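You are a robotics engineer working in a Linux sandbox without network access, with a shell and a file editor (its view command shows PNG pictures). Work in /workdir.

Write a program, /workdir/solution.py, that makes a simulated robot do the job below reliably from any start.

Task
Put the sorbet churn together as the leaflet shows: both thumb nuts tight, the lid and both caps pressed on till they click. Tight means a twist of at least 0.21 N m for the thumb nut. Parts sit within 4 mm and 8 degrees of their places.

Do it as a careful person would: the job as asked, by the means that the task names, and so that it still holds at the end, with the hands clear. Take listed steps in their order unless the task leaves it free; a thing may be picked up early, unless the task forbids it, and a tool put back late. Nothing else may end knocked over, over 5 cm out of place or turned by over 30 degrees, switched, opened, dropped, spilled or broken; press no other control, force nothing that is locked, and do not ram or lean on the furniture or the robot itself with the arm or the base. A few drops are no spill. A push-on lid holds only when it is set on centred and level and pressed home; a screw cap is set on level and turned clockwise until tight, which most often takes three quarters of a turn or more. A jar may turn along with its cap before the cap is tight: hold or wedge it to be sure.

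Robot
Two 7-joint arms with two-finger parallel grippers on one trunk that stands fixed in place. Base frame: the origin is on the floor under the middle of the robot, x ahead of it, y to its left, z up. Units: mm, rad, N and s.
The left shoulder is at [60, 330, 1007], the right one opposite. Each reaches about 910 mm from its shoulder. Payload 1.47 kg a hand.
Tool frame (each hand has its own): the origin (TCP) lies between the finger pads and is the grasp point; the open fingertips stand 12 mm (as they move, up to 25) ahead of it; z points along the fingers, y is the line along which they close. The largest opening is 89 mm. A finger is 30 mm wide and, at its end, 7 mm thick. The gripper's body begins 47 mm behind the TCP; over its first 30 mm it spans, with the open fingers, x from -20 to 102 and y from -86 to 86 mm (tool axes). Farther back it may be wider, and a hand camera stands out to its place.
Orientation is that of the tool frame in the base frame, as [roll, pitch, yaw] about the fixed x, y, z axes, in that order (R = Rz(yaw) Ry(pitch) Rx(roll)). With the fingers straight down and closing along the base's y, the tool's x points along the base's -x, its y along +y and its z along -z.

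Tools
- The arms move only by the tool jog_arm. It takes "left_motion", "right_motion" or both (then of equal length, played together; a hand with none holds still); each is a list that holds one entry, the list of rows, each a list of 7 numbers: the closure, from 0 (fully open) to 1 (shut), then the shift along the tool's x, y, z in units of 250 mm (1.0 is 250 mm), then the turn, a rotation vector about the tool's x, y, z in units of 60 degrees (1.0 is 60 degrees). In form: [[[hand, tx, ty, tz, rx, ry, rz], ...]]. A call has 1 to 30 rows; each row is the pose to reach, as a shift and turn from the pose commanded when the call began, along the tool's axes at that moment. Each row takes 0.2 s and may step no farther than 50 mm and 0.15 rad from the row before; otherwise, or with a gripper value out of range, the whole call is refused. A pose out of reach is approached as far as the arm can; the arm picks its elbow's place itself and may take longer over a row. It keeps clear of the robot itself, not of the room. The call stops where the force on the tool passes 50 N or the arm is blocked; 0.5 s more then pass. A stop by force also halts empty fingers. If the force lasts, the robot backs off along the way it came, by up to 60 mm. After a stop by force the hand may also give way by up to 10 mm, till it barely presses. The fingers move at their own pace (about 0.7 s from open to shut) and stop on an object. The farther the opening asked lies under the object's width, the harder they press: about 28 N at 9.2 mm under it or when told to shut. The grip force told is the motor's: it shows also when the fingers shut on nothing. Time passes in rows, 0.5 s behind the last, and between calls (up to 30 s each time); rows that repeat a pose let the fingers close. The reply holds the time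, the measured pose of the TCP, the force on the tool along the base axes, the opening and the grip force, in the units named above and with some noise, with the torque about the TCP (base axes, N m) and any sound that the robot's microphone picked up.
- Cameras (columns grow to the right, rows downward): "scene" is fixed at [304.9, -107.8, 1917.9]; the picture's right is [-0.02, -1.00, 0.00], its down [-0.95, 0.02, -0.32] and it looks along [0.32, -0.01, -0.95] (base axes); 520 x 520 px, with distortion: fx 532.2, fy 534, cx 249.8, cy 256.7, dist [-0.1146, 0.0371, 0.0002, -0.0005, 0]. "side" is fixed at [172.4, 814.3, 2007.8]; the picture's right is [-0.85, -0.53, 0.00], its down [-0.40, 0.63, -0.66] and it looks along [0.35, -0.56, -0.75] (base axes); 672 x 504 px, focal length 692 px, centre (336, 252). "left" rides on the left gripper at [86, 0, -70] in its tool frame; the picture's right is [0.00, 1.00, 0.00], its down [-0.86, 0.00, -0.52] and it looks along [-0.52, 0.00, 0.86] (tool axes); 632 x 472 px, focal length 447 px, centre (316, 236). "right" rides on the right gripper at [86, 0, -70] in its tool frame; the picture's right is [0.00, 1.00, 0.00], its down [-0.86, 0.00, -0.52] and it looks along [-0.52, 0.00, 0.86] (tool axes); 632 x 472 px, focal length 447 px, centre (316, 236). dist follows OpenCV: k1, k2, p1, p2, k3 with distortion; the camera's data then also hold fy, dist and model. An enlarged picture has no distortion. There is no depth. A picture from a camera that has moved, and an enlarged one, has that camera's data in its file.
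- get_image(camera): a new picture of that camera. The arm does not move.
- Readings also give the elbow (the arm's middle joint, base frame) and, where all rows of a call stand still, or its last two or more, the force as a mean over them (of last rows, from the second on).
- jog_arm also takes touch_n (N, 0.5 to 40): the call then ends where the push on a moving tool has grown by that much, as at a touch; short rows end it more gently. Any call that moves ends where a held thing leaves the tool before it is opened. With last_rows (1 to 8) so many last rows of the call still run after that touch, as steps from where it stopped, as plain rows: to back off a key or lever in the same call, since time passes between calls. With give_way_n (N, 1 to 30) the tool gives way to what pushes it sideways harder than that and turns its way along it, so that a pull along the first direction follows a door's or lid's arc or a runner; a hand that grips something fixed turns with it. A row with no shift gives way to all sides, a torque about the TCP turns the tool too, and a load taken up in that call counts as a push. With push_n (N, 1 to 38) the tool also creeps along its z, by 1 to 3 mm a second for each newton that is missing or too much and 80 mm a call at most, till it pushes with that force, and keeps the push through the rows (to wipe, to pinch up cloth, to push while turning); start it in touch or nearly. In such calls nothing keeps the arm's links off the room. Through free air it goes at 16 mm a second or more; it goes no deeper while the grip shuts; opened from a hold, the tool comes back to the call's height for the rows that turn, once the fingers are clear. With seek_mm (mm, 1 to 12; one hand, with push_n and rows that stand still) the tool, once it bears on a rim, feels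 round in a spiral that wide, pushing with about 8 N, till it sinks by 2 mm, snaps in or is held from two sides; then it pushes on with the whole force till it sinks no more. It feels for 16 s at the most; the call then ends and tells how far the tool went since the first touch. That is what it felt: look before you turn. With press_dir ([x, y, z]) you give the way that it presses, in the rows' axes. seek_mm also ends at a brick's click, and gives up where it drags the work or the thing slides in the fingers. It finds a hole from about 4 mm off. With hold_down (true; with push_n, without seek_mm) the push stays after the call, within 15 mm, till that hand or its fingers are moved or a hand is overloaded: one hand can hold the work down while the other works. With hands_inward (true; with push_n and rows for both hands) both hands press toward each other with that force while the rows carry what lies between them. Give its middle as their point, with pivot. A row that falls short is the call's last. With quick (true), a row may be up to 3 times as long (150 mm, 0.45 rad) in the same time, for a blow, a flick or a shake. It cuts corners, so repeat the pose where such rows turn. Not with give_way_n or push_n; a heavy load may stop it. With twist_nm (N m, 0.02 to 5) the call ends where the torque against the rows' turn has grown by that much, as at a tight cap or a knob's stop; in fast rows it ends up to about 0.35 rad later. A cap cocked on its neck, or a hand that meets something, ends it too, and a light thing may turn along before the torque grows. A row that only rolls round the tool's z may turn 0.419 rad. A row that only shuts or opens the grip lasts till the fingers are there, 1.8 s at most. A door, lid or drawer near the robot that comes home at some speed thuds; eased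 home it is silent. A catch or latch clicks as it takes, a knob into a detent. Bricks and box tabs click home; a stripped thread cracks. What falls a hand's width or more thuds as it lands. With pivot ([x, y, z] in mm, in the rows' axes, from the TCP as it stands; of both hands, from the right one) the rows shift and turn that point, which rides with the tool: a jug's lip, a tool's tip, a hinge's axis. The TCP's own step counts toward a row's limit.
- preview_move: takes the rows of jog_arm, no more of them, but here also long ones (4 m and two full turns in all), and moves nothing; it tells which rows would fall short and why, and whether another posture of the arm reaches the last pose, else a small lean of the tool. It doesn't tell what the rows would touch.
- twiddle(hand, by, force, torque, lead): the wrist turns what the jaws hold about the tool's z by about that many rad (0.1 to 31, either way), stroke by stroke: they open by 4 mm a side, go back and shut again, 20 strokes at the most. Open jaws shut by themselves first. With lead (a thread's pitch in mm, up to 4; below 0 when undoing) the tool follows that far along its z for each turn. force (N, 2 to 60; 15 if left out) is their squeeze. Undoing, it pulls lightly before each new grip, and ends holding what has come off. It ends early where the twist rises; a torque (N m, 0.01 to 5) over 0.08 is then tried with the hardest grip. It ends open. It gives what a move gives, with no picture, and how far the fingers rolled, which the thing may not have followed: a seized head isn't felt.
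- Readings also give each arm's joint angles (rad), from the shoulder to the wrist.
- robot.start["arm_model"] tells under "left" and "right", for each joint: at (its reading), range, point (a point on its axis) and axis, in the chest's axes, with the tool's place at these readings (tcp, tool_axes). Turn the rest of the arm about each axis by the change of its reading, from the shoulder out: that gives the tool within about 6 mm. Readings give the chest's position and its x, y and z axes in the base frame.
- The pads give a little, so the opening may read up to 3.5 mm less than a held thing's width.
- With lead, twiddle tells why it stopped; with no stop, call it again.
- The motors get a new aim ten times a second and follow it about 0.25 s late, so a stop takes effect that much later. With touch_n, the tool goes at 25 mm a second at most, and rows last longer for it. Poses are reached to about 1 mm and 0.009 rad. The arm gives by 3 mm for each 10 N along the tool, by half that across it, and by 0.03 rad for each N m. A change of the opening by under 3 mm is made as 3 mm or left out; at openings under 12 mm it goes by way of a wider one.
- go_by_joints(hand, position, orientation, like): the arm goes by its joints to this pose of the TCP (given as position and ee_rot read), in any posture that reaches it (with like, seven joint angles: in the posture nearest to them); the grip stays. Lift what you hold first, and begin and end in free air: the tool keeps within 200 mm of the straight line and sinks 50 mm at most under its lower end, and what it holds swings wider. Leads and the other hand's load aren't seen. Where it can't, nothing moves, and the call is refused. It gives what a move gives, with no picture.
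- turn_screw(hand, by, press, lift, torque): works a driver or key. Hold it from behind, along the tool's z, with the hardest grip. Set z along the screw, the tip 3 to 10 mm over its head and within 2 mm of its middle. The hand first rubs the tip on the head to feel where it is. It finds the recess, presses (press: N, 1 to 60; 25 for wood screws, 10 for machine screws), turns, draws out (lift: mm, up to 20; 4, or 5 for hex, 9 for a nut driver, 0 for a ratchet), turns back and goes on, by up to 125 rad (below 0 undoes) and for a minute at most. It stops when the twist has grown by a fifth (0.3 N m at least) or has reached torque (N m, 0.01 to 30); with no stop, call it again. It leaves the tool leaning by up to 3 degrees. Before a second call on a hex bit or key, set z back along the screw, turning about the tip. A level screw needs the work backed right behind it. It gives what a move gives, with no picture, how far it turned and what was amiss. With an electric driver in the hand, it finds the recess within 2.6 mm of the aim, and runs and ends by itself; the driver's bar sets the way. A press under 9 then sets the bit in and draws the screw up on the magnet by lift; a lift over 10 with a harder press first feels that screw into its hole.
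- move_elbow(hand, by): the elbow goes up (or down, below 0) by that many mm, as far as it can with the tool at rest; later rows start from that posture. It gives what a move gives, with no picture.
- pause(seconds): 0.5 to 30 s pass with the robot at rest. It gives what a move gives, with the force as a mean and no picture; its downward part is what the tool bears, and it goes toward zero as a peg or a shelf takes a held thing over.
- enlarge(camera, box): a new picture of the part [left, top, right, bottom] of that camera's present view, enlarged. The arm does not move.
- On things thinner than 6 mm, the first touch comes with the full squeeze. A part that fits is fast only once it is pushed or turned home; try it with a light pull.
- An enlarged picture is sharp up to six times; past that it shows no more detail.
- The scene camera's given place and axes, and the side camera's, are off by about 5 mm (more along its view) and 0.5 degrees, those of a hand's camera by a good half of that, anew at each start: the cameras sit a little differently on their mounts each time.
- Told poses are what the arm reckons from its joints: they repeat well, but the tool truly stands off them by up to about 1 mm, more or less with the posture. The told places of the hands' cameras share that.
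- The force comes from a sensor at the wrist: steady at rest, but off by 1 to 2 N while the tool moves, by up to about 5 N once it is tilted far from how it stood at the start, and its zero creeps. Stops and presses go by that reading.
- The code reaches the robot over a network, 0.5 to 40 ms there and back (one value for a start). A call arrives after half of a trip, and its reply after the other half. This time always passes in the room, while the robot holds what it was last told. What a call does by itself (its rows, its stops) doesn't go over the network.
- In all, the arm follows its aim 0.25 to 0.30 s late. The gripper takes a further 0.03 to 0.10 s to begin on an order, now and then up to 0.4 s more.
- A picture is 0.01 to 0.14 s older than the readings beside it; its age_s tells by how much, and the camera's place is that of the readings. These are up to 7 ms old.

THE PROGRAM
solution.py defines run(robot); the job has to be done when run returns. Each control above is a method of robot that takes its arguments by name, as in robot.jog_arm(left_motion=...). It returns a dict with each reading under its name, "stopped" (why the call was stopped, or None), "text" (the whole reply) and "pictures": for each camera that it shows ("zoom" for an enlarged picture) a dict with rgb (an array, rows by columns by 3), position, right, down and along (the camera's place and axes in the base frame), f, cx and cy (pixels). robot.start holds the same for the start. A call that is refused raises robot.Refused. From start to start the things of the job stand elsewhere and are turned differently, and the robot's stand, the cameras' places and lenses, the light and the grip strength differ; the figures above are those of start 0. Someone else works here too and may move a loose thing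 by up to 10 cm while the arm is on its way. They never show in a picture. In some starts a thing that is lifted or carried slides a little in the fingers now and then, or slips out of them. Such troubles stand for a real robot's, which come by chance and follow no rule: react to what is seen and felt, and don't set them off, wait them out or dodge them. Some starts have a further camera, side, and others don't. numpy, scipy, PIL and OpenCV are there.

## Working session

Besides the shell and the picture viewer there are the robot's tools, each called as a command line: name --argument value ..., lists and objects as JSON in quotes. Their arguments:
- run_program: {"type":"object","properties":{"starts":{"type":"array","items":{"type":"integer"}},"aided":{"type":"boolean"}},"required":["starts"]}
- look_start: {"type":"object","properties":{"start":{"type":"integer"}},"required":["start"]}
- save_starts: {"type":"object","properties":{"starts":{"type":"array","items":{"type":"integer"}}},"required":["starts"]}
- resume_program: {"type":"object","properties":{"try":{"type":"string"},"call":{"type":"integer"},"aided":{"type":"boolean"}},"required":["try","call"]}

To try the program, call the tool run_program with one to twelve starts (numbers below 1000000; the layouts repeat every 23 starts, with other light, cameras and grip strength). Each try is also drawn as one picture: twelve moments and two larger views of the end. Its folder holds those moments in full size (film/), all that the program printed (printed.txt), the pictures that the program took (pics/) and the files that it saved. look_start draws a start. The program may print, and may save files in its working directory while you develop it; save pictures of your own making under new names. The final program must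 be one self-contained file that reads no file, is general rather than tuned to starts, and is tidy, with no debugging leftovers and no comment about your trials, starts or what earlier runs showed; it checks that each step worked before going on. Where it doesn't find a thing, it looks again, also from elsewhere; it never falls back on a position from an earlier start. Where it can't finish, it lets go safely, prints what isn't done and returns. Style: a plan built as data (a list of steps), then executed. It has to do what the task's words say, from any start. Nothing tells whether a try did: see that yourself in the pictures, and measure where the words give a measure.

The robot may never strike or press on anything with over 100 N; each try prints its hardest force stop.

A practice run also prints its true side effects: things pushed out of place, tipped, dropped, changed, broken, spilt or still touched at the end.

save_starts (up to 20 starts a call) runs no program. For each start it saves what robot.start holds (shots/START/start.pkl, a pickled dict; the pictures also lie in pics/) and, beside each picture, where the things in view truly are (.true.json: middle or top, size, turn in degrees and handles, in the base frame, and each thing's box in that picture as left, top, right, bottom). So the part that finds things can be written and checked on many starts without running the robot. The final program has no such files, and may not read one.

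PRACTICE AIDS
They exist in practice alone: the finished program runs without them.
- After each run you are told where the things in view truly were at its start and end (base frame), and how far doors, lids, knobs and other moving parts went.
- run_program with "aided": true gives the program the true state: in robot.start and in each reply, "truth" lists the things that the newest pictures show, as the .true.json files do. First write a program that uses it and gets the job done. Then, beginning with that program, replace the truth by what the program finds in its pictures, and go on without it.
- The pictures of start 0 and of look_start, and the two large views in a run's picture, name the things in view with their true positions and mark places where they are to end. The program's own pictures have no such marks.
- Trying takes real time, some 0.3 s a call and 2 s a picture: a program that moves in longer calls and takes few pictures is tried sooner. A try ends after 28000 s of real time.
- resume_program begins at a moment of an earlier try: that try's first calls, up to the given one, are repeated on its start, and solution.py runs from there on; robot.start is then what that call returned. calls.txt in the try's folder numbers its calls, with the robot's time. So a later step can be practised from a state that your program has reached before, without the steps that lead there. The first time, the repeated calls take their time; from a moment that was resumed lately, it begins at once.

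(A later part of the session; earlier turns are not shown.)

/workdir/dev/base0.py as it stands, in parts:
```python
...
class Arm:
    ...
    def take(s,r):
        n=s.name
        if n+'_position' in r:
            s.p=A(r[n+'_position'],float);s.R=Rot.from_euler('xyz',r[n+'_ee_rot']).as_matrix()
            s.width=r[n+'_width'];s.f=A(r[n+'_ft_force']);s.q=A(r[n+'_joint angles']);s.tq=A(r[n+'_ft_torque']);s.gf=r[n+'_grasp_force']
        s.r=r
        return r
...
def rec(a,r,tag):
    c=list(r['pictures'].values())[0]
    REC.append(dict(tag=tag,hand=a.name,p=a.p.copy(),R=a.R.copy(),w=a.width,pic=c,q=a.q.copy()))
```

View /tmp/a.png

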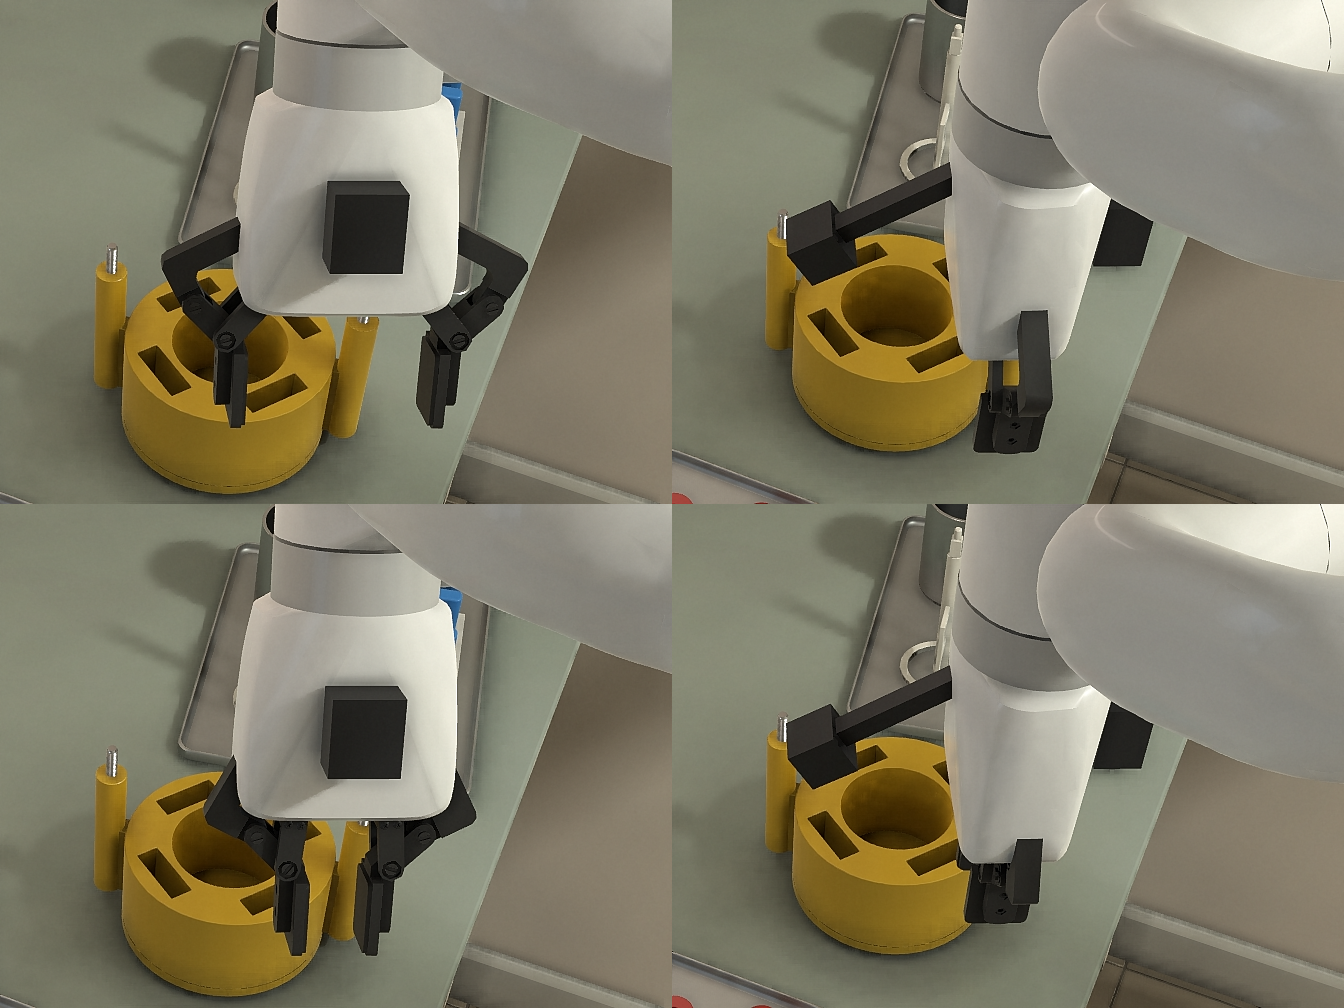

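View /tmp/b.png

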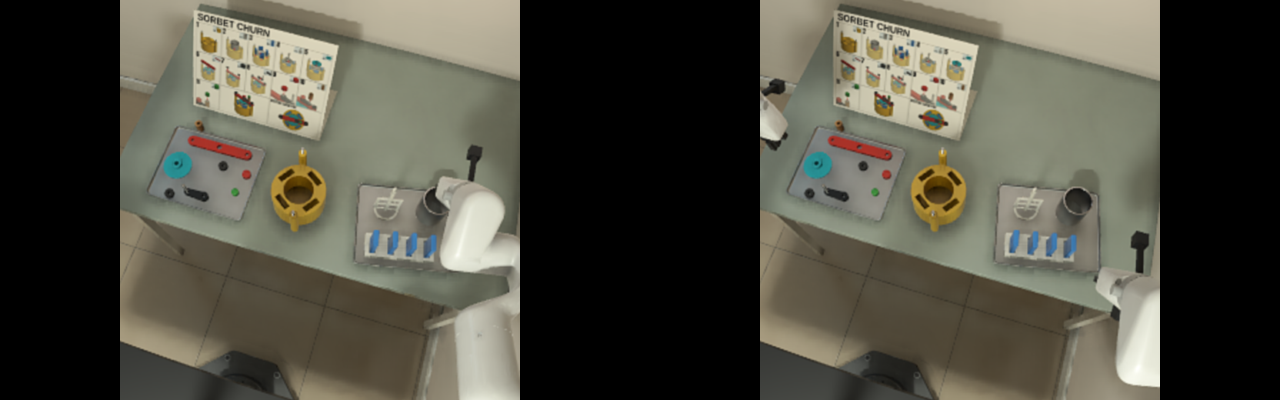

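```bash
cd /workdir/dev; cat > p1_geometry.py <<'E'
"""Puts the sorbet churn together as its leaflet shows.

The parts are found by fitting their outlines to the pictures. Each one is
looked at again before it is gripped, in the grip, and once it is in place.
Units: mm, N and degrees; a pose is a 4 x 4 matrix in the base frame.
"""
import itertools
import math
from dataclasses import dataclass, field

import cv2
import numpy as np
from scipy.spatial.transform import Rotation

UP = np.array([0.0, 0.0, 1.0])


# ---------------------------------------------------------------- geometry

def vec(*values):
    return np.array(values, float)


def unit(v):
    return v / np.maximum(np.linalg.norm(v, axis=-1, keepdims=True), 1e-9)


def wrap(angle, period=360.0):
    return (angle + period / 2) % period - period / 2


def toward(angle):
    return vec(math.cos(math.radians(angle)), math.sin(math.radians(angle)), 0)


def bearing(v):
    return math.degrees(math.atan2(v[1], v[0]))


def spin(rotvec):
    return cv2.Rodrigues(np.radians(np.asarray(rotvec, float)))[0]


def turn_of(rotation):
    return Rotation.from_matrix(rotation).as_rotvec(degrees=True)


def frame(position=(0, 0, 0), rotation=None):
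    pose = np.eye(4)
    pose[:3, 3] = position
    if rotation is not None:
        pose[:3, :3] = rotation
    return pose


def upright(x, y, z, yaw=0.0):
    return frame((x, y, z), spin((0, 0, yaw)))


def shifted(pose, shift):
    return frame(pose[:3, 3] + shift, pose[:3, :3])


def nudged(pose, six):
    """The pose shifted and turned about its own origin, along the base's axes."""
    return frame(pose[:3, 3] + six[:3], spin(six[3:]) @ pose[:3, :3])


def inverse(pose):
    return frame(-pose[:3, :3].T @ pose[:3, 3], pose[:3, :3].T)


def apply(pose, points):
    return np.asarray(points, float) @ pose[:3, :3].T + pose[:3, 3]


def yaw_of(pose):
    return bearing(pose[:3, 0])


def lean_of(pose):
    return math.degrees(math.acos(np.clip(pose[2, 2], -1, 1)))


def apart(a, b):
    """The level distance between two poses."""
    return math.hypot(a[0, 3] - b[0, 3], a[1, 3] - b[1, 3])


@dataclass
class Solid:
    """A box, or a cylinder along its z, by its half sizes round a pose."""
    pose: np.ndarray
    half: np.ndarray
    round: bool = False

    def placed(self, pose):
        return Solid(pose @ self.pose, self.half, self.round)

    def distance(self, points):
        local = np.abs((points - self.pose[:3, 3]) @ self.pose[:3, :3])
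        if self.round:
            out = np.stack([np.hypot(local[..., 0], local[..., 1]) - self.half[0],
                            local[..., 2] - self.half[2]], -1)
        else:
            out = local - self.half
        return np.linalg.norm(np.maximum(out, 0), axis=-1) + np.minimum(out.max(-1), 0)

    def hides(self, points, eye, grow=-0.25):
        """Which of the points lie behind this solid, seen from the eye."""
        start = (eye - self.pose[:3, 3]) @ self.pose[:3, :3]
        ray = (points - eye) @ self.pose[:3, :3]
        ray[np.abs(ray) < 1e-9] = 1e-9
        half = self.half + grow
        low, high = (-half - start) / ray, (half - start) / ray
        enter, leave = np.minimum(low, high), np.maximum(low, high)
        if self.round:
            a = (ray[:, :2] ** 2).sum(1)
            b = ray[:, :2] @ start[:2]
            root = np.sqrt(np.maximum(b * b - a * (start[:2] @ start[:2] - half[0] ** 2), 0))
            enter[:, :2], leave[:, :2] = ((-b - root) / a)[:, None], ((-b + root) / a)[:, None]
        return np.maximum(enter.max(1), 0) < np.minimum(leave.min(1), 1)


def block(x, y, z, yaw=0.0):
    """A box by its spans, turned about the origin."""
    spans = np.sort(np.array([x, y, z], float), axis=1)
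    return Solid(upright(0, 0, 0, yaw) @ frame(spans.mean(1)), (spans[:, 1] - spans[:, 0]) / 2)


def drum(radius, low, high, x=0.0):
    return Solid(frame((x, 0, (low + high) / 2)), vec(radius, radius, (high - low) / 2), True)


class Shape:
    """A thing's edges as points with tangents, and the solids that make it up.

    A rounded edge is kept as its centre line and radius, so that its outline
    can be worked out for any view.
    """

    def __init__(self, spacing):
        self.spacing = spacing
        self.edges = np.zeros((0, 11))
        self.solids = []

    def _add(self, points, tangents, radius=0.0, outward=(0, 0, 0), least=-1.0):
        rows = np.zeros((len(points), 11))
        rows[:, :3], rows[:, 3:6], rows[:, 6:9], rows[:, 10] = points, tangents, outward, least
        for signed in {radius, -radius}:
            rows[:, 9] = signed
            self.edges = np.vstack([self.edges, rows])

    def line(self, a, b, radius=0.0, outward=None, count=None):
        a, b = vec(*a), vec(*b)
        count = count or max(3, round(np.linalg.norm(b - a) / self.spacing))
        points = a + np.outer((np.arange(count) + 0.5) / count, b - a)
        if outward is None:
            self._add(points, unit(b - a), radius)
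        else:
            self._add(points, unit(b - a), radius, unit(vec(*outward)), 0.69)

    def circle(self, radius, z, x=0.0, arc=(0, 360), fillet=0.0):
        sweep = math.radians(arc[1] - arc[0])
        count = max(round(sweep * 3.9), round(radius * sweep / self.spacing))
        angle = math.radians(arc[0]) + sweep * (np.arange(count) + 0.5) / count
        radial = np.column_stack([np.cos(angle), np.sin(angle), 0 * angle])
        centres = vec(x, 0, z - fillet) + (radius - fillet) * radial
        self._add(centres, np.cross(UP, radial), fillet, unit(radial + UP), 0.69 if fillet else -1.0)

    def rectangle(self, x, y, z, yaw=0.0, inset=0.8):
        corners = apply(upright(0, 0, z, yaw), [(x[0], y[0], 0), (x[1], y[0], 0),
                                                (x[1], y[1], 0), (x[0], y[1], 0)])
        for a, b in zip(corners, np.roll(corners, 1, axis=0)):
            self.line(a + inset * unit(b - a), b - inset * unit(b - a))

    def cylinder(self, radius, low, high, x=0.0, top=True, foot=False):
        self.solids.append(drum(radius, low, high, x))
        self.line((x, 0, low + 1), (x, 0, high - 1.5), radius)
        if top:
            self.circle(radius, high, x)
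        if foot:
            self.circle(radius, low, x)

    def outline(self, pose, eye):
        """Edge points and tangents in the base frame, and which of them can show."""
        rotation = pose[:3, :3].T
        centres, tangents = apply(pose, self.edges[:, :3]), self.edges[:, 3:6] @ rotation
        radius = self.edges[:, 9:10]
        side = unit(np.cross(tangents, centres - eye))
        facing = (side * np.sign(radius) * (self.edges[:, 6:9] @ rotation)).sum(1)
        return centres + radius * side, tangents, facing >= self.edges[:, 10]

    def placed(self, pose):
        return [solid.placed(pose) for solid in self.solids]

E
cat > p3_view.py <<'E'

# ---------------------------------------------------------------- pictures

class View:
    """A picture with its camera. `mount` corrects the camera's told pose."""

    def __init__(self, picture, mount=None, blockers=()):
        axes = np.column_stack([picture["right"], picture["down"], picture["along"]])
        self.told = frame(picture["position"], Rotation.from_matrix(axes).as_matrix())
        self.pose = self.told if mount is None else self.told @ mount
        self.focal = vec(picture["f"], picture.get("fy", picture["f"]))
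        self.centre = vec(picture["cx"], picture["cy"]) - 0.5
        self.dist = picture.get("dist")
        self.blockers = list(blockers)
        self.rgb = cv2.GaussianBlur(np.asarray(picture["rgb"], np.float32) / 255, (0, 0), 0.8)
        self.size = vec(self.rgb.shape[1], self.rgb.shape[0])
        root = np.sqrt(self.rgb + 0.02)
        self.tones = np.dstack([root.mean(2), 1.1 * (root[..., 0] - root[..., 1]),
                                0.8 * (root[..., 2] - root[..., :2].mean(2))]) * 100
        grain = np.median(np.linalg.norm(self.tones[:, 2:] - self.tones[:, :-2], axis=2)) / 2
        self.faint = max(0.45, 1.6 * float(grain))

    @property
    def eye(self):
        return self.pose[:3, 3]

    def project(self, points, pose=None):
        pose = self.pose if pose is None else pose
        local = (points - pose[:3, 3]) @ pose[:3, :3]
        flat = local[..., :2] / np.maximum(local[..., 2:], 1.0)
        if self.dist is not None:
            k1, k2, p1, p2, k3 = self.dist
            x, y = flat[..., 0], flat[..., 1]
            r2 = np.minimum(x * x + y * y, 1.0)
            gain = 1 + r2 * (k1 + r2 * (k2 + r2 * k3))
            flat = np.stack([x * gain + 2 * p1 * x * y + p2 * (r2 + 2 * x * x),
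                             y * gain + p1 * (r2 + 2 * y * y) + 2 * p2 * x * y], -1)
        return self.centre + self.focal * flat

    def scale(self, point):
        """Pixels to the millimetre at that point."""
        return self.focal[0] / max((point - self.eye) @ self.pose[:3, 2], 1.0)

    def inside(self, pixels, margin=2):
        return ((pixels > margin) & (pixels < self.size - 1 - margin)).all(-1)

    def sample(self, image, pixels):
        pixels = pixels.astype(np.float32)
        return cv2.remap(image, pixels[..., 0], pixels[..., 1], cv2.INTER_LINEAR,
                         borderMode=cv2.BORDER_REPLICATE)

    def clear(self, points, others=(), own=()):
        """Which of the points are in the picture with nothing in front of them."""
        shown = self.inside(self.project(points))
        for solids, grow in ((own, -0.25), (others, 0.3), (self.blockers, 0.8)):
            for solid in solids:
                shown &= ~solid.hides(points, self.eye, grow)
        return shown

    def trace(self, shape, pose, others=()):
        """The edge points that show: their numbers, pixels and normals."""
        points, tangents, valid = shape.outline(pose, self.eye)
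        pixels = self.project(points)
        along = self.project(points + 0.5 * tangents) - pixels
        steep = np.linalg.norm(along, axis=1) < 0.15 * self.scale(pose[:3, 3])
        index = np.flatnonzero(valid & ~steep & self.clear(points, others, shape.placed(pose)))
        return index, pixels[index], unit(along[index])[:, ::-1] * (1, -1)

    def edges_near(self, pixels, normals, reach):
        """For each pixel, the offset along its normal to the likeliest edge, and its strength."""
        steps = np.arange(-math.ceil(reach) - 2, math.ceil(reach) + 2.1, 0.5)
        line = pixels[:, None] + steps[None, :, None] * normals[:, None]
        aside = 1.5 * normals[:, None, ::-1] * (1, -1)
        profile = sum(self.sample(self.tones, line + k * aside) for k in (-1, 0, 1)) / 3
        slope, steps = np.linalg.norm(profile[:, 4:] - profile[:, :-4], axis=2) / 2, steps[2:-2]
        before, here, after, steps = slope[:, :-2], slope[:, 1:-1], slope[:, 2:], steps[1:-1]
        peak = (here >= before) & (here > after) & (here > self.faint)
        merit = peak * np.sqrt(here) * np.exp(-0.5 * (steps / (0.7 * reach)) ** 2)
        pick = np.arange(len(pixels)), merit.argmax(1)
        bend = np.minimum(before[pick] - 2 * here[pick] + after[pick], -1e-6)
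        offset = steps[pick[1]] + 0.25 * np.clip((before[pick] - after[pick]) / bend, -2, 2)
        return offset, here[pick] * peak[pick]


@dataclass
class Sight:
    """A shape that should show in a view. `place` gives its pose for the unknowns,
    `camera` the camera's where that is unknown too."""
    view: View
    shape: Shape
    place: object
    others: list = field(default_factory=list)
    camera: object = None
    weight: float = 1.0

    def pixels(self, x, index):
        camera = self.view.pose if self.camera is None else self.camera(x)
        points = self.shape.outline(self.place(x), camera[:3, 3])[0]
        return self.view.project(points[index], camera)


def adjust(sights, spread, reaches):
    """Finds the unknowns, each 0 +- spread, that lay the shapes' edges on the pictures' edges.

    `reaches` are the distances (mm) over which edges are sought, round by round.
    """
    spread = np.asarray(spread, float)
    x = np.zeros(len(spread))
    for reach_mm in reaches:
        matches = []
        for sight in sights:
            view, pose = sight.view, sight.place(x)
            if sight.camera is not None:
                view.pose = sight.camera(x)
            index, pixels, normals = view.trace(sight.shape, pose, sight.others)
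            if len(index) < 4:
                continue
            reach = float(np.clip(reach_mm * view.scale(pose[:3, 3]), 1.5, 40))
            offset, strength = view.edges_near(pixels, normals, reach)
            slopes = np.column_stack([((sight.pixels(x + 0.02 * e, index) - pixels) * normals).sum(1)
                                      for e in np.eye(len(x))]) / 0.02
            trust = sight.weight * np.minimum(strength / (4 * view.faint), 1.0)
            matches.append((slopes, offset, trust, np.full(len(index), reach)))
        if not matches:
            break
        slopes, offset, trust, reach = (np.concatenate(column) for column in zip(*matches))
        step = np.zeros(len(x))
        for share in (1.0, 0.5, 0.3, 0.2, 0.15):
            miss = (offset - slopes @ step) / np.maximum(share * reach, 0.6)
            weighted = slopes.T * trust / (1 + miss ** 2) ** 2
            step = np.linalg.solve(weighted @ slopes + np.diag(spread ** -2.0),
                                   weighted @ offset - x / spread ** 2)
        x = x + step
    return x


def agreement(view, shape, pose, others=()):
    """The share of the shape's visible edge points that lie on an edge, and their number."""
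    index, pixels, normals = view.trace(shape, pose, others)
    if len(index) < 12:
        return 0.0, len(index)
    slack = max(1.0, 0.35 * view.scale(pose[:3, 3]))
    offset, strength = view.edges_near(pixels, normals, 2 * slack)
    return float(np.mean((np.abs(offset) < slack) * np.minimum(strength / (2 * view.faint), 1))), len(index)

E
cat > dims.py <<'E'
import pickle,sys
exec(open('/workdir/dev/p1_geometry.py').read()); exec(open('/workdir/dev/p3_view.py').read())
from PIL import Image
np.set_printoptions(precision=2,suppress=True,linewidth=150)
def overlay(view,items,k=1):
    im=cv2.resize((np.clip(view.rgb,0,1)*255).astype(np.uint8),None,fx=k,fy=k,interpolation=cv2.INTER_CUBIC)
    for shape,pose,*o in items:
        i,px,n=view.trace(shape,pose,*o)
        for p in px: cv2.circle(im,tuple(int(round(v)) for v in ((p+.5)*k-.5)*16),int(16*1.0),(255,0,255),-1,cv2.LINE_AA,4)
    return im
def sheet(ims,out,cols=3,scale=1):
    h=max(i.shape[0] for i in ims);w=max(i.shape[1] for i in ims);rows=-(-len(ims)//cols)
    M=np.zeros((h*rows,w*cols,3),np.uint8)
    for k,i in enumerate(ims): M[k//cols*h:k//cols*h+i.shape[0],k%cols*w:k%cols*w+i.shape[1]]=i
    if scale!=1: M=cv2.resize(M,None,fx=scale,fy=scale,interpolation=cv2.INTER_AREA)
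    Image.fromarray(M).save(out)
class Flex:
    """shape with free dims"""
    def __init__(s,make,d0,names,off): s.make=make;s.d0=d0;s.names=names;s.off=off;s.cache={};s.cur=s.at(np.zeros(200))
    def dims(s,x):
        d=dict(s.d0)
        for k,n in enumerate(s.names): d[n]+=x[s.off+k]
        return d
    def at(s,x):
        key=tuple(x[s.off:s.off+len(s.names)])
        if key not in s.cache: s.cache[key]=s.make(**s.dims(x))
        return s.cache[key]
    def outline(s,*a): return s.cur.outline(*a)
    def placed(s,*a): return s.cur.placed(*a)
    def wrapplace(s,f):
        def g(x): s.cur=s.at(x); return f(x)
        return g
# keep sample counts fixed while dims vary
_line,_circle=Shape.line,Shape.circle
def fixed(make):
    counts=[]
    def m(**d):
        import builtins
        it=iter(counts) if counts else None; rec=[]
        def rnd(v,*a):
            if a: return builtins.round(v,*a)
            c=next(it) if it else builtins.round(v); rec.append(c); return c
        globals()['round']=rnd
        try: s=make(**d)
        finally: del globals()['round']
        if not counts: counts.extend(rec)
        return s
    return m
def tipz(w): return math.sqrt(55**2-(w/2-9.035)**2)-30.04
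def fingerblock(r):
    T=frame(r['p'],r['R']);w=r['w'];t=tipz(w)
    return [b.placed(T) for s in(1,-1) for b in (block((-17,17),(s*w/2,s*(w/2+8)),(t-60,t)),block((-17,17),(s*w/2,s*(w/2+13)),(t-60,t-11)),block((-20,20),(s*w/2,s*(w/2+45)),(t-90,t-28)))]
E
cat > d1.py <<'E'
exec(open('/workdir/dev/dims.py').read())
R,T=pickle.load(open('/workdir/runs/005_start7/rec.pkl','rb'))
def tub(R,H,r,si,so,sw,px,pr,ph,sr,sh):
    s=Shape(3.0)
    s.cylinder(R,0,H); s.circle(r,H)
    for a in (45,135,225,315): s.rectangle((si,so),(-sw,sw),H,a)
    for x in (px,-px):
        s.cylinder(pr,H,ph,x); s.cylinder(sr,ph,sh,x,top=False); s.circle(sr-1,sh,x)
    return s
d0=dict(R=75,H=80,r=41,si=49.5,so=66.5,sw=23.5,px=88,pr=11,ph=132,sr=4,sh=156)
if __name__=='__main__':
  recs=[r for r in R if r['tag']=='churn tub']
  P0=upright(679,-69,740,9)
  F=Flex(fixed(tub),d0,list(d0),16)
  S=[]
  for r in recs:
    v=View(r['pic'],None,fingerblock(r)); o=4 if r['hand']=='left' else 10
    S.append(Sight(v,F,F.wrapplace(lambda x:nudged(P0,vec(x[0],x[1],x[2],0,0,x[3]))),[],lambda x,v=v,o=o:v.told@frame(x[o:o+3],spin(x[o+3:o+6]))))
  x=adjust(S,[2,2,.01,2]+[3,3,3,.5,.5,.5]*2+[3]*len(d0),[8,8,6,5,4,3,2,2,1.5,1,1])
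  print(x[:16],{k:float(np.round(v,2)) for k,v in F.dims(x).items()})
  for s in S:
    P=s.place(x); y=adjust([Sight(s.view,F,lambda y:nudged(P,vec(y[0],y[1],y[2],0,0,y[3])))],[3]*4,[2,1,1]);print(agreement(s.view,F,P),y,agreement(s.view,F,nudged(P,vec(y[0],y[1],y[2],0,0,y[3]))))
  sheet([overlay(s.view,[(F,s.place(x))]) for s in S[1:10:2][:4]],'/tmp/a.png',2)
E
time python3 d1.py
```

```text
[-0.37  0.26  0.   -0.28  0.24 -2.99  1.66 -0.15  0.23  0.53  0.16  0.08  0.66  0.34 -0.22  0.66] {'R': 75.95, 'H': 85.02, 'r': 41.7, 'si': 48.01, 'so': 64.06, 'sw': 23.3, 'px': 89.34, 'pr': 11.05, 'ph': 132.86, 'sr': 4.2, 'sh': 157.91}
(0.6423910856246948, 420) [ 0.67  0.27  0.3  -0.1 ] (0.9785202741622925, 419)
(0.8704025745391846, 521) [-0.08  0.39  0.16 -0.11] (0.9237644076347351, 520)
(0.8172323703765869, 383) [ 0.45  0.04  0.1  -0.03] (0.9033942818641663, 383)
(0.9467152953147888, 490) [ 0.07 -0.11  0.03 -0.05] (0.9531019926071167, 491)
(0.8331162929534912, 409) [0.11 0.39 0.17 0.22] (0.93021559715271, 408)
(0.8775510191917419, 588) [-0.38  0.24 -0.21  0.01] (0.9340021014213562, 588)
(0.9596491456031799, 570) [-0.17 -0.05  0.    0.03] (0.9666081070899963, 569)
(0.8576512336730957, 562) [ 0.01 -0.4   0.08  0.05] (0.9501779079437256, 562)
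(0.8579645752906799, 563) [ 0.12 -0.23  0.03 -0.01] (0.8979495167732239, 563)
(0.9567062854766846, 589) [-0.1   0.03  0.09 -0.02] (0.9587802290916443, 589)
real	0m7.476s
user	0m7.380s
sys	0m0.688s
```

View /tmp/a.png

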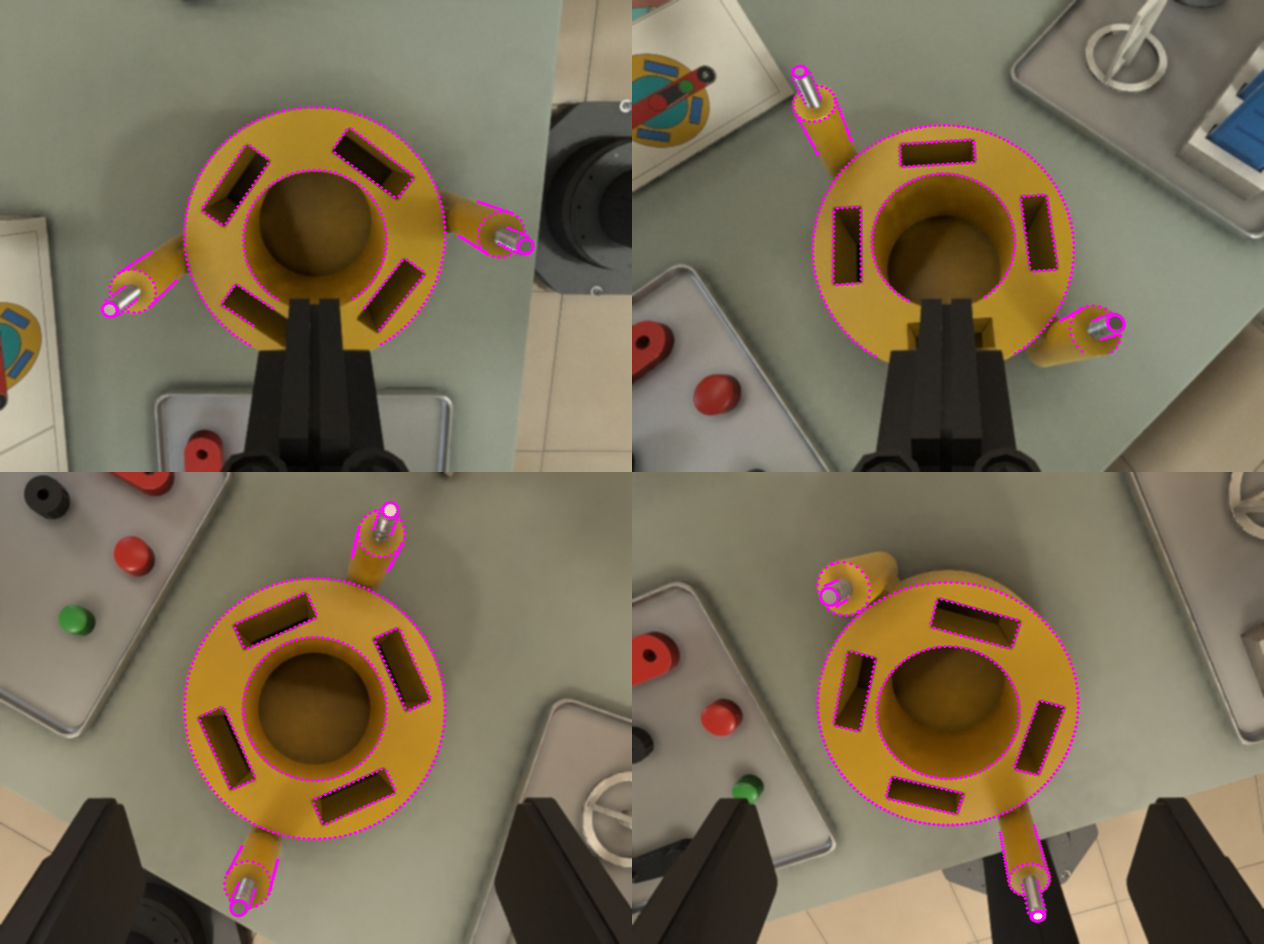

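```bash
cd /workdir/dev; cat > d2.py <<'E'
__name__='x'
exec(open('/workdir/dev/d1.py').read())
recs=[r for r in R if r['tag']=='churn tub']
P0=upright(679,-69,740,9); d0['H']=84
F=Flex(fixed(tub),d0,[k for k in d0 if k not in('R','px','sh')],16)
S=[]
for r in recs:
    v=View(r['pic'],None,fingerblock(r)); o=4 if r['hand']=='left' else 10
    S.append(Sight(v,F,F.wrapplace(lambda x:nudged(P0,vec(x[0],x[1],x[2],0,0,x[3]))),[],lambda x,v=v,o=o:v.told@frame(x[o:o+3],spin(x[o+3:o+6]))))
x=adjust(S,[2,2,1,2]+[3,3,3,.5,.5,.5]*2+[3]*len(F.names),[8,8,6,5,4,3,2,2,1.5,1,1])
print(x[:16],{k:float(np.round(v,2)) for k,v in F.dims(x).items()})
for s in S:
    P=s.place(x); y=adjust([Sight(s.view,F,lambda y:nudged(P,vec(y[0],y[1],y[2],0,0,y[3])))],[3]*4,[2,1,1]);print(agreement(s.view,F,P),y,agreement(s.view,F,nudged(P,vec(y[0],y[1],y[2],0,0,y[3]))))
M={'left':frame(x[4:7],spin(x[7:10])),'right':frame(x[10:13],spin(x[13:16]))}
pickle.dump(M,open('M.pkl','wb'))
for r in recs[::5]: print(inverse(frame(r['p'],r['R']))@View(r['pic']).told, r['pic']['f'])
E
python3 d2.py
cat > d3.py <<'E'
exec(open('/workdir/dev/dims.py').read())
R,T=pickle.load(open('/workdir/runs/005_start7/rec.pkl','rb'));M=pickle.load(open('M.pkl','rb'))
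def lid(R,h0,h1,br,H,hr):
    s=Shape(1.5);s.cylinder(R,h0,h1,foot=True);s.cylinder(br,h1,H);s.circle(hr,H);return s
def nut(R,H,hr):
    s=Shape(1.);s.cylinder(R,0,H,foot=True);s.circle(hr,H);return s
def cap(R,H,f):
    s=Shape(1.);s.solids.append(drum(R,0,H-f));s.line((0,0,1),(0,0,H-f),R);s.circle(R,H,fillet=f);s.circle(R,0);return s
def bar(px,R,H,hr,cr):
    s=Shape(2.)
    s.solids+=[block((-px,px),(-R,R),(0,H)),drum(R,0,H,px),drum(R,0,H,-px)]
    for z in (0,H):
        for k in(1,-1): s.line((-px,k*R,z),(px,k*R,z)); s.circle(R,z,k*px,(90-90*k-90,90-90*k+90))
    s.circle(hr,H,px);s.circle(hr,H,-px);s.circle(cr,H);return s
def crank(R,H,ah,L,er,aw,pr,ph,sq):
    s=Shape(1.2);s.cylinder(R,0,H);s.circle(R,0,arc=(70,290));s.rectangle((-sq,sq),(-sq,sq),H)
    s.solids+=[block((0,L),(-er,er),(0,ah)),drum(er,0,ah,L)]
    for z in (0,ah):
        s.circle(er,z,L,(-90,90))
        for k in(1,-1): s.line((9,k*aw,z),(L,k*er,z))
    s.cylinder(pr,ah,ph,L,top=False);s.circle(pr-1,ph,L);return s
def can(R,H,r):
    s=Shape(2.);s.cylinder(R,0,H,foot=True);s.circle(r,H);return s
def pack(a,b,H,f):
    s=Shape(2.);s.solids.append(block((-a+f/2,a-f/2),(-b+f/2,b-f/2),(0,H-f/2)))
    for i in(1,-1):
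        s.line((-a+f,i*(b-f),H-f),(a-f,i*(b-f),H-f),f,(0,i,1));s.line((i*(a-f),-b+f,H-f),(i*(a-f),b-f,H-f),f,(i,0,1))
        for j in(1,-1): s.line((i*(a-f),j*(b-f),24),(i*(a-f),j*(b-f),H-f),f,(i,j,0))
    return s
def paddle(R,r,rh,bx,bt,bh,sr,sh,q,qh,pr,H):
    s=Shape(1.5);s.circle(R,rh);s.circle(r,rh);s.cylinder(sr,0,sh);s.rectangle((-bx,bx),(-bt,bt),bh)
    s.solids+=[block((-bx,bx),(-bt,bt),(bh-6,bh)),block((-bx,-bx+6),(-bt,bt),(0,bh)),block((bx-6,bx),(-bt,bt),(0,bh)),block((-q,q),(-q,q),(sh,qh))]
    for i in(1,-1):
        for j in(1,-1): s.line((i*bx,j*bt,rh),(i*bx,j*bt,bh)); s.line((i*q,j*q,sh),(i*q,j*q,qh),count=12)
    s.rectangle((-q,q),(-q,q),qh);s.cylinder(pr,qh,H,top=False);s.circle(pr-1,H);return s
J={'canister lid':(lid,dict(R=43,h0=6,h1=9,br=14,H=22,hr=7),'R H'),'thumb nut':(nut,dict(R=14,H=15,hr=4.4),'H'),'wooden grip':(nut,dict(R=11,H=36,hr=5.4),'H'),
'red hub cap':(cap,dict(R=13,H=15,f=2),'H'),'green grip cap':(cap,dict(R=10.5,H=15,f=2),'H'),'cross bar':(bar,dict(px=88,R=15,H=12,hr=5,cr=7),'H'),
'crank':(crank,dict(R=13,H=14,ah=8,L=50,er=12,aw=12.5,pr=4.5,ph=56,sq=5),'ph'),'steel canister':(can,dict(R=40,H=100,r=37),'H'),'freezer pack':(pack,dict(a=22,b=7,H=92,f=3),'H'),
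'churn paddle':(paddle,dict(R=35.5,r=29,rh=4,bx=33,bt=1.7,bh=72,sr=6,sh=126,q=4.5,qh=143,pr=3,H=153),'H')}
ims=[]
for n,(mk,d0,fx) in J.items():
    t=[t for t in T if t['name']==n][0]
    P0=upright(*t['centre'][:2],t['foot_top_z'][0],t['yaw'])
    if n=='crank': P0=P0@frame((-24.5,0,0))
    recs=[r for r in R if r['tag']==n]; nv=len(recs)
    F=Flex(fixed(mk),d0,[k for k in d0 if k not in fx.split()],4+3*nv)
    S=[Sight(View(r['pic'],M[r['hand']],fingerblock(r)),F,F.wrapplace(lambda x,k=k:nudged(P0,vec(*(x[:3]+x[4+3*k:7+3*k]),0,0,x[3])))) for k,r in enumerate(recs)]
    x=adjust(S,[2,2,.5,2]+[.1]*3*nv+[1.5]*len(F.names),[3,3,2.5,2,2,1.5,1.5,1,1,.7,.7,.5])
    print(n,x[:4],{k:float(np.round(v,2)) for k,v in F.dims(x).items()},[round(agreement(s.view,F,s.place(x))[0],2) for s in S], np.abs(x[4:4+3*nv]).max())
    ims+=[overlay(s.view,[(F,s.place(x))]) for s in S[(2 if n=='churn paddle' else 1):][:2] if n not in('green grip cap',)]
sheet(ims,'/tmp/a.png',4,.75)
E
time python3 d3.py
```

```text
[-0.39  0.28  1.2  -0.39  0.18 -2.87  5.13 -0.14  0.24  0.62  0.13  0.06  4.13  0.34 -0.22  0.78] {'R': 75.0, 'H': 83.7, 'r': 41.17, 'si': 47.38, 'so': 63.23, 'sw': 23.01, 'px': 88.0, 'pr': 10.87, 'ph': 131.29, 'sr': 4.1, 'sh': 156.0}
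(0.6230982542037964, 417) [ 0.67  0.27  0.31 -0.07] (0.9785202741622925, 419)
(0.8884127736091614, 515) [-0.04  0.38  0.16 -0.08] (0.9250887036323547, 514)
(0.7921052575111389, 380) [ 0.39  0.13  0.13 -0.02] (0.8854166865348816, 384)
(0.9520958065986633, 501) [ 0.03 -0.1   0.11 -0.01] (0.9681274890899658, 502)
(0.867603600025177, 410) [-0.01  0.31  0.13  0.23] (0.9183502793312073, 407)
(0.9143036007881165, 584) [-0.35  0.21 -0.21  0.01] (0.9437972903251648, 584)
(0.9579684734344482, 571) [-0.15 -0.03  0.05  0.05] (0.9667250514030457, 571)
(0.800000011920929, 560) [ 0.07 -0.41  0.11 -0.01] (0.9303571581840515, 560)
(0.8200448155403137, 561) [ 0.12 -0.24  0.08 -0.05] (0.8850786089897156, 561)
(0.9188864827156067, 585) [-0.16  0.01  0.2  -0.04] (0.9574018716812134, 585)
[[  0.    -0.86  -0.52  86.31]
 [  1.     0.     0.    -0.85]
 [ -0.    -0.52   0.86 -70.26]
 [  0.     0.     0.     1.  ]] 447.4
[[  0.    -0.86  -0.52  85.42]
 [  1.     0.     0.    -0.05]
 [  0.    -0.52   0.86 -69.53]
 [  0.     0.     0.     1.  ]] 447.4
canister lid [-0.3  -0.2   0.37 -0.1 ] {'R': 43.0, 'h0': 9.57, 'h1': 9.57, 'br': 13.93, 'H': 22.0, 'hr': 6.95} [1.0, 0.97, 0.96] 0.4797665090230032
thumb nut [-0.34  0.07 -0.1   0.01] {'R': 13.76, 'H': 15.0, 'hr': 4.37} [0.96, 0.75, 0.76] 0.06352388982151222
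wooden grip [-0.15 -0.32 -0.83 -0.  ] {'R': 11.12, 'H': 36.0, 'hr': 5.37} [1.0, 0.89, 0.87] 0.48628639397167495
red hub cap [-0.38  0.13  0.44  0.09] {'R': 13.07, 'H': 15.0, 'f': 3.85} [1.0, 1.0, 1.0] 0.27731104831681447
green grip cap [-0.39 -0.07  0.62  0.09] {'R': 10.56, 'H': 15.0, 'f': 3.82} [1.0, 1.0, 1.0] 0.17596812995345085
cross bar [-0.44  0.05 -0.58 -0.73] {'px': 88.63, 'R': 14.9, 'H': 12.0, 'hr': 4.7, 'cr': 7.09} [0.96, 0.99, 0.86] 0.23297253533934736
crank [-0.35  0.36  0.11 -0.74] {'R': 13.04, 'H': 15.07, 'ah': 9.61, 'L': 52.26, 'er': 9.93, 'aw': 12.44, 'pr': 4.93, 'ph': 56.0, 'sq': 4.91} [0.84, 0.91, 0.81] 0.22671713154055306
steel canister [-0.97 -0.63 -0.54 -0.  ] {'R': 40.16, 'H': 100.0, 'r': 37.04} [0.96, 0.86, 0.79] 0.2764787370583623
freezer pack [-0.97 -1.28  0.11 -0.69] {'a': 22.08, 'b': 6.96, 'H': 92.0, 'f': 3.66} [1.0, 0.45, 0.94] 0.18963407471578292
churn paddle [-0.43 -0.43 -0.89 -0.84] {'R': 35.73, 'r': 29.35, 'rh': 3.15, 'bx': 34.92, 'bt': 2.05, 'bh': 77.72, 'sr': 6.32, 'sh': 128.85, 'q': 4.5, 'qh': 143.94, 'pr': 4.16, 'H': 153.0} [0.92, 0.89, 0.67, 0.8, 0.87, 0.9] 0.2672208679102074
real	0m13.456s
user	0m13.992s
sys	0m0.420s
```

View /tmp/a.png

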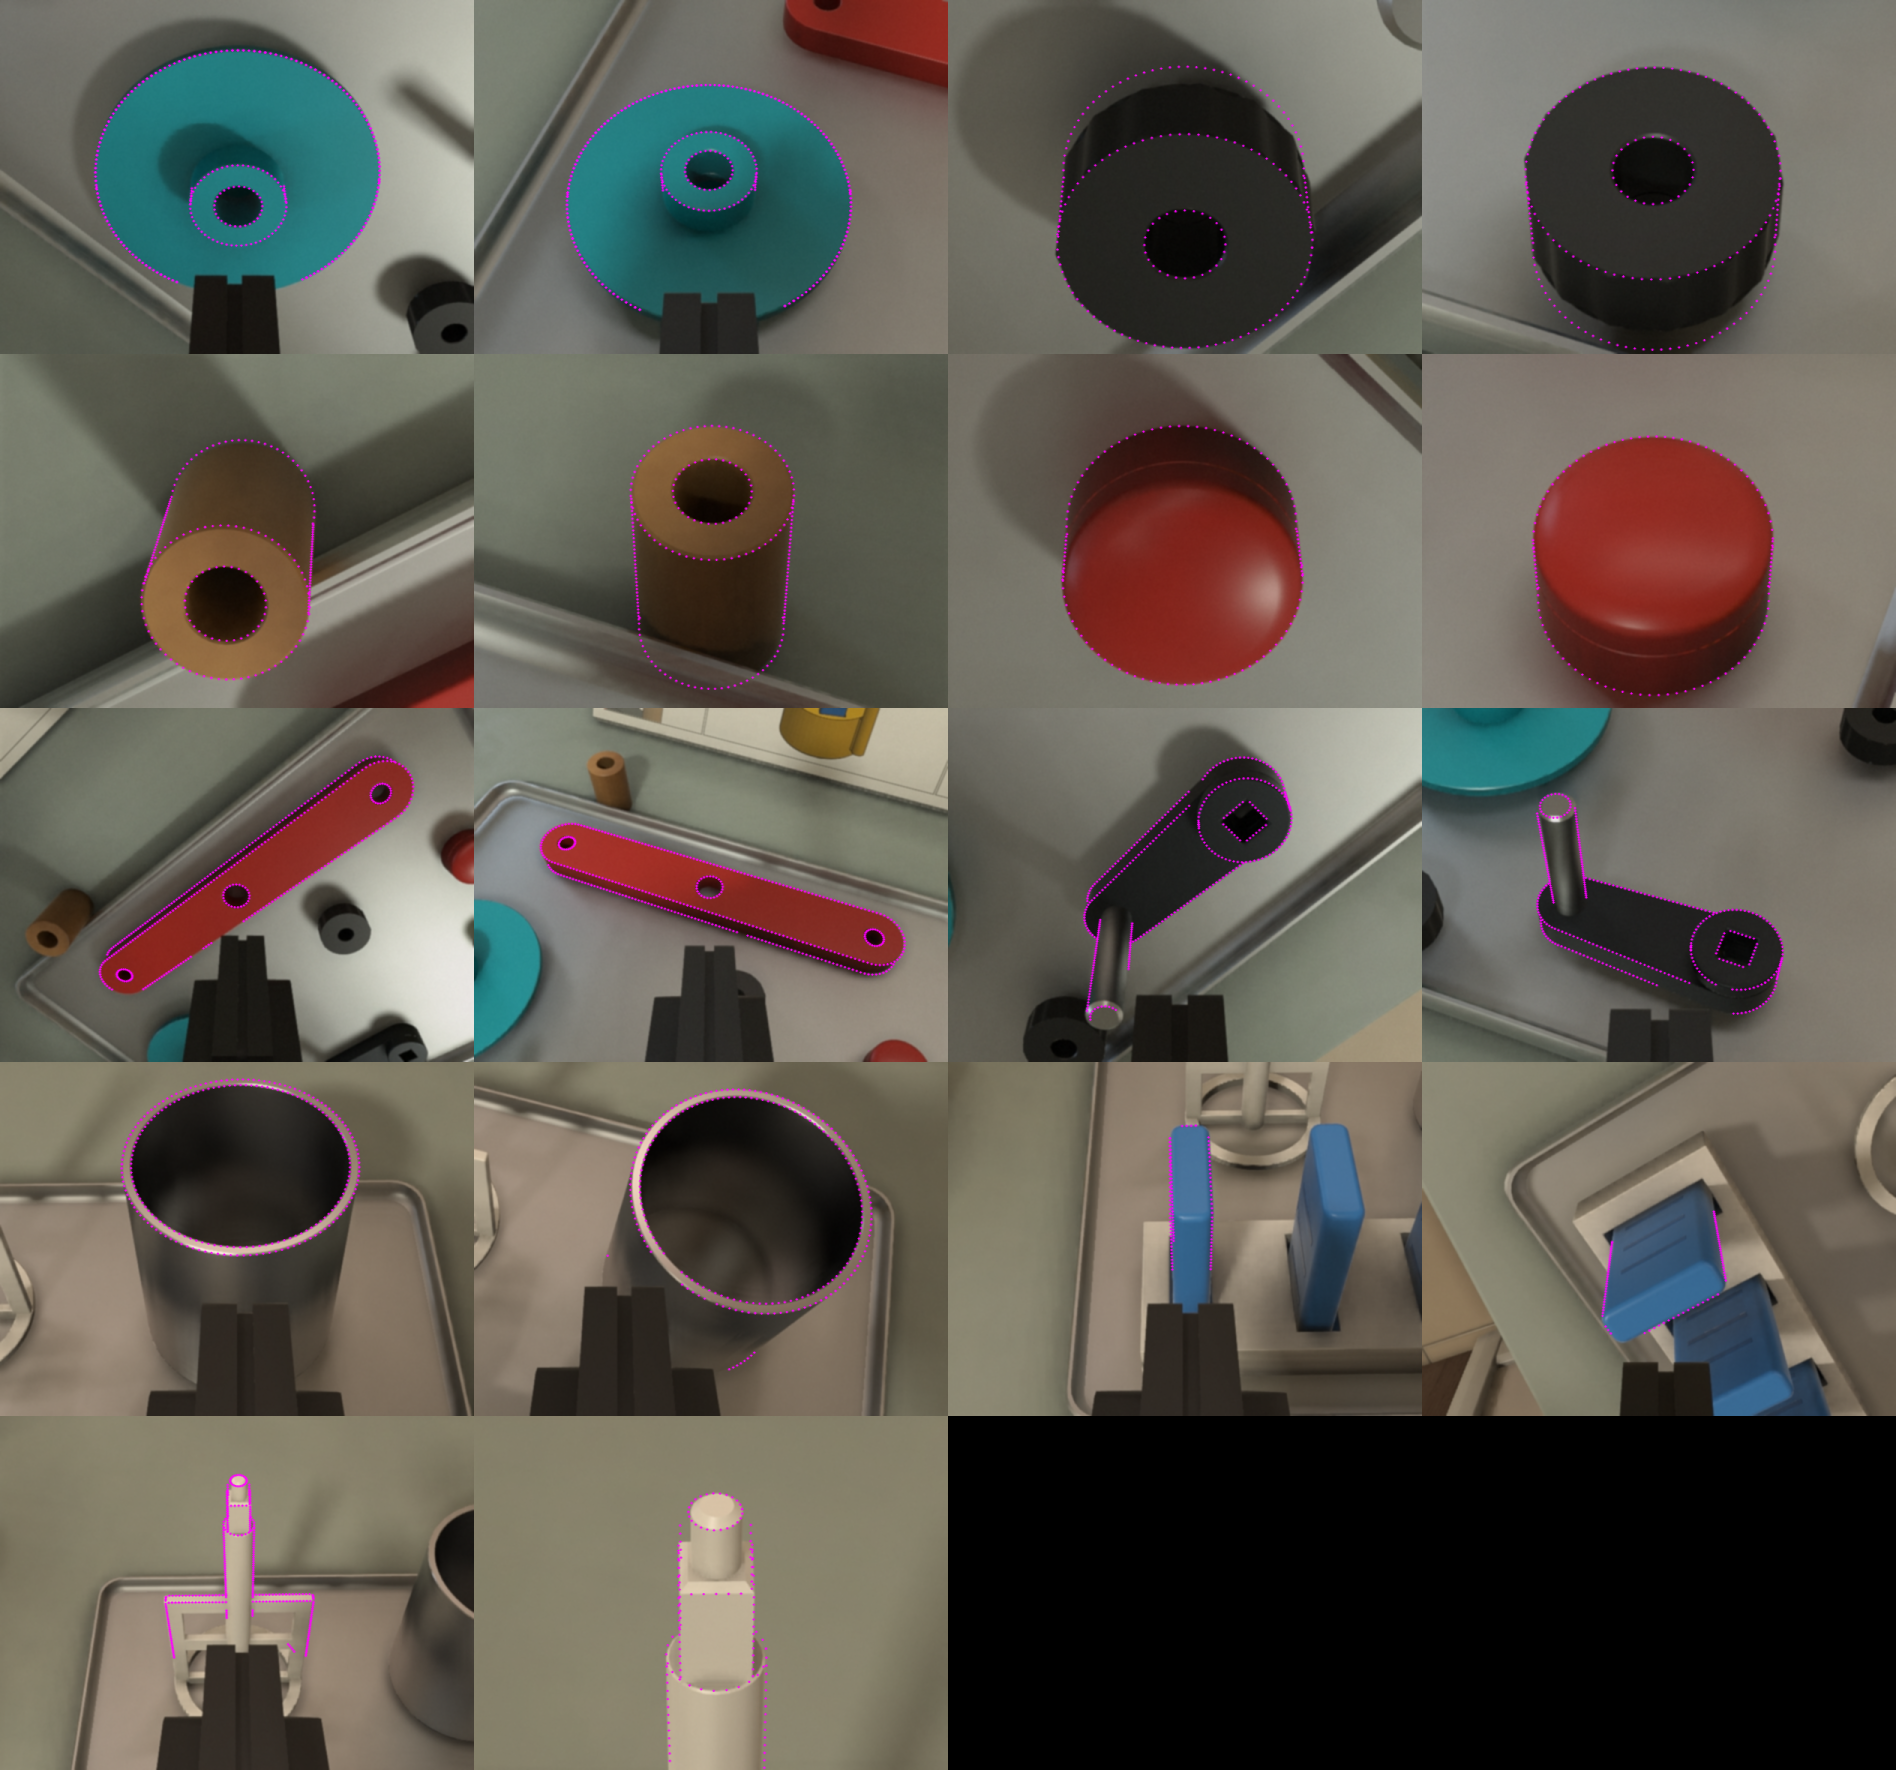

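```bash
cd /workdir/dev; python3 - <<'E'
s=open('p1_geometry.py').read()
s=s.replace('''        side = unit(np.cross(tangents, centres - eye))
        facing = (side * np.sign(radius) * (self.edges[:, 6:9] @ rotation)).sum(1)
        return centres + radius * side, tangents, facing >= self.edges[:, 10]
''','''        across = np.cross(tangents, centres - eye)
        side = unit(across)
        lean = np.clip(radius / (np.linalg.norm(across, axis=1, keepdims=True) + 1e-6), -1, 1)
        side = side * np.sqrt(1 - lean ** 2) + lean * np.cross(tangents, side)
        facing = (side * np.sign(radius) * (self.edges[:, 6:9] @ rotation)).sum(1)
        return centres + radius * side, tangents, facing >= self.edges[:, 10]
''')
open('p1_geometry.py','w').write(s)
E
cat > d4.py <<'E'
exec(open('/workdir/dev/dims.py').read())
R,T=pickle.load(open('/workdir/runs/005_start7/rec.pkl','rb'));M=pickle.load(open('M.pkl','rb'))
N=frame((86,0,-70),np.array([[0,-.8551,-.5185],[1,0,0],[0,-.5185,.8551]]))
for r in R[4:50:3]:
    D=inverse(frame(r['p'],r['R']))@View(r['pic']).told; print(r['hand'],r['tag'][:8],D[:3,3],turn_of(D[:3,:3]@N[:3,:3].T),r['p'],r['w'])
ims=[]
for r in [r for r in R if r['tag']=='fingers'][:6:2]+[R[5]]:
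    v=View(r['pic'],M[r['hand']]);s=Shape(1.5);w=r['w'];t=tipz(w)
    for k in(1,-1):
        y=k*w/2
        s.line((15,y,t),(-15,y,t));s.line((-15,y,t),(-15,y,t-40));s.line((15,y,t),(15,y,t-40));s.line((16,y+7*k,t),(16,y+7*k,t-12));s.line((16,y,t),(16,y+7*k,t));s.line((16,y+11*k,t-12),(16,y+11*k,t-40))
    v.rgb=v.rgb**.5
    ims.append(overlay(v,[(s,frame(r['p'],r['R']))],2)[560:,:])
sheet(ims,'/tmp/a.png',1)
E
python3 d4.py
```

```text
left fingers [ 86.47  -0.37 -69.89] [-0.01  0.05 -0.07] [640.1 329.9 899.4] 14.0
left canister [ 85.92  -0.91 -69.86] [-0.03  0.04 -0.01] [700.5 290.3 873.5] 0.0
left crank [ 86.12  -0.56 -70.03] [-0.06  0.06 -0.03] [629.2 202.1 890.2] 0.0
left wooden g [ 86.18  -0.4  -70.18] [-0.    0.11  0.01] [819.8 280.6 876.6] 0.0
left thumb nu [ 86.13  -0.7  -70.03] [-0.05  0.07  0.01] [608.7 277.  869.1] 0.0
left red hub  [ 86.13  -0.67 -70.03] [-0.11  0.03 -0.04] [730.9  83.5 871.4] 0.0
left green gr [ 85.7   -0.34 -70.23] [0.   0.12 0.07] [668.4  94.1 869.4] 0.0
left cross ba [ 86.34  -0.79 -69.97] [-0.09  0.01  0.02] [781.6 191.6 866.9] 0.0
left churn tu [ 85.85  -0.25 -70.35] [ 0.01  0.03 -0.04] [678.5 -64.9 987.3] 0.0
left churn tu [ 85.84   0.06 -70.14] [-0.04  0.09 -0.04] [641.2 -81.2 978.8] 0.0
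right churn tu [ 86.32   0.58 -69.52] [ 0.01  0.01 -0.07] [703.  -77.6 985.3] 88.8
right fingers [ 85.95   0.78 -69.61] [-0.05  0.03 -0.01] [ 560.1 -199.8  999. ] 88.8
right fingers [ 85.95   0.78 -69.61] [-0.05  0.03 -0.01] [ 560.1 -199.8  999. ] 28.0
right churn pa [ 85.69   0.91 -69.1 ] [-0.05  0.04 -0.03] [ 689.7 -315.1 1026.3] 0.0
right churn pa [ 85.5    0.61 -70.16] [ 0.01  0.01 -0.05] [ 582.7 -338.7  961.9] 0.0
right steel ca [ 86.06   1.01 -69.85] [-0.02  0.03  0.04] [ 713.1 -436.9 1000.1] 0.0
```

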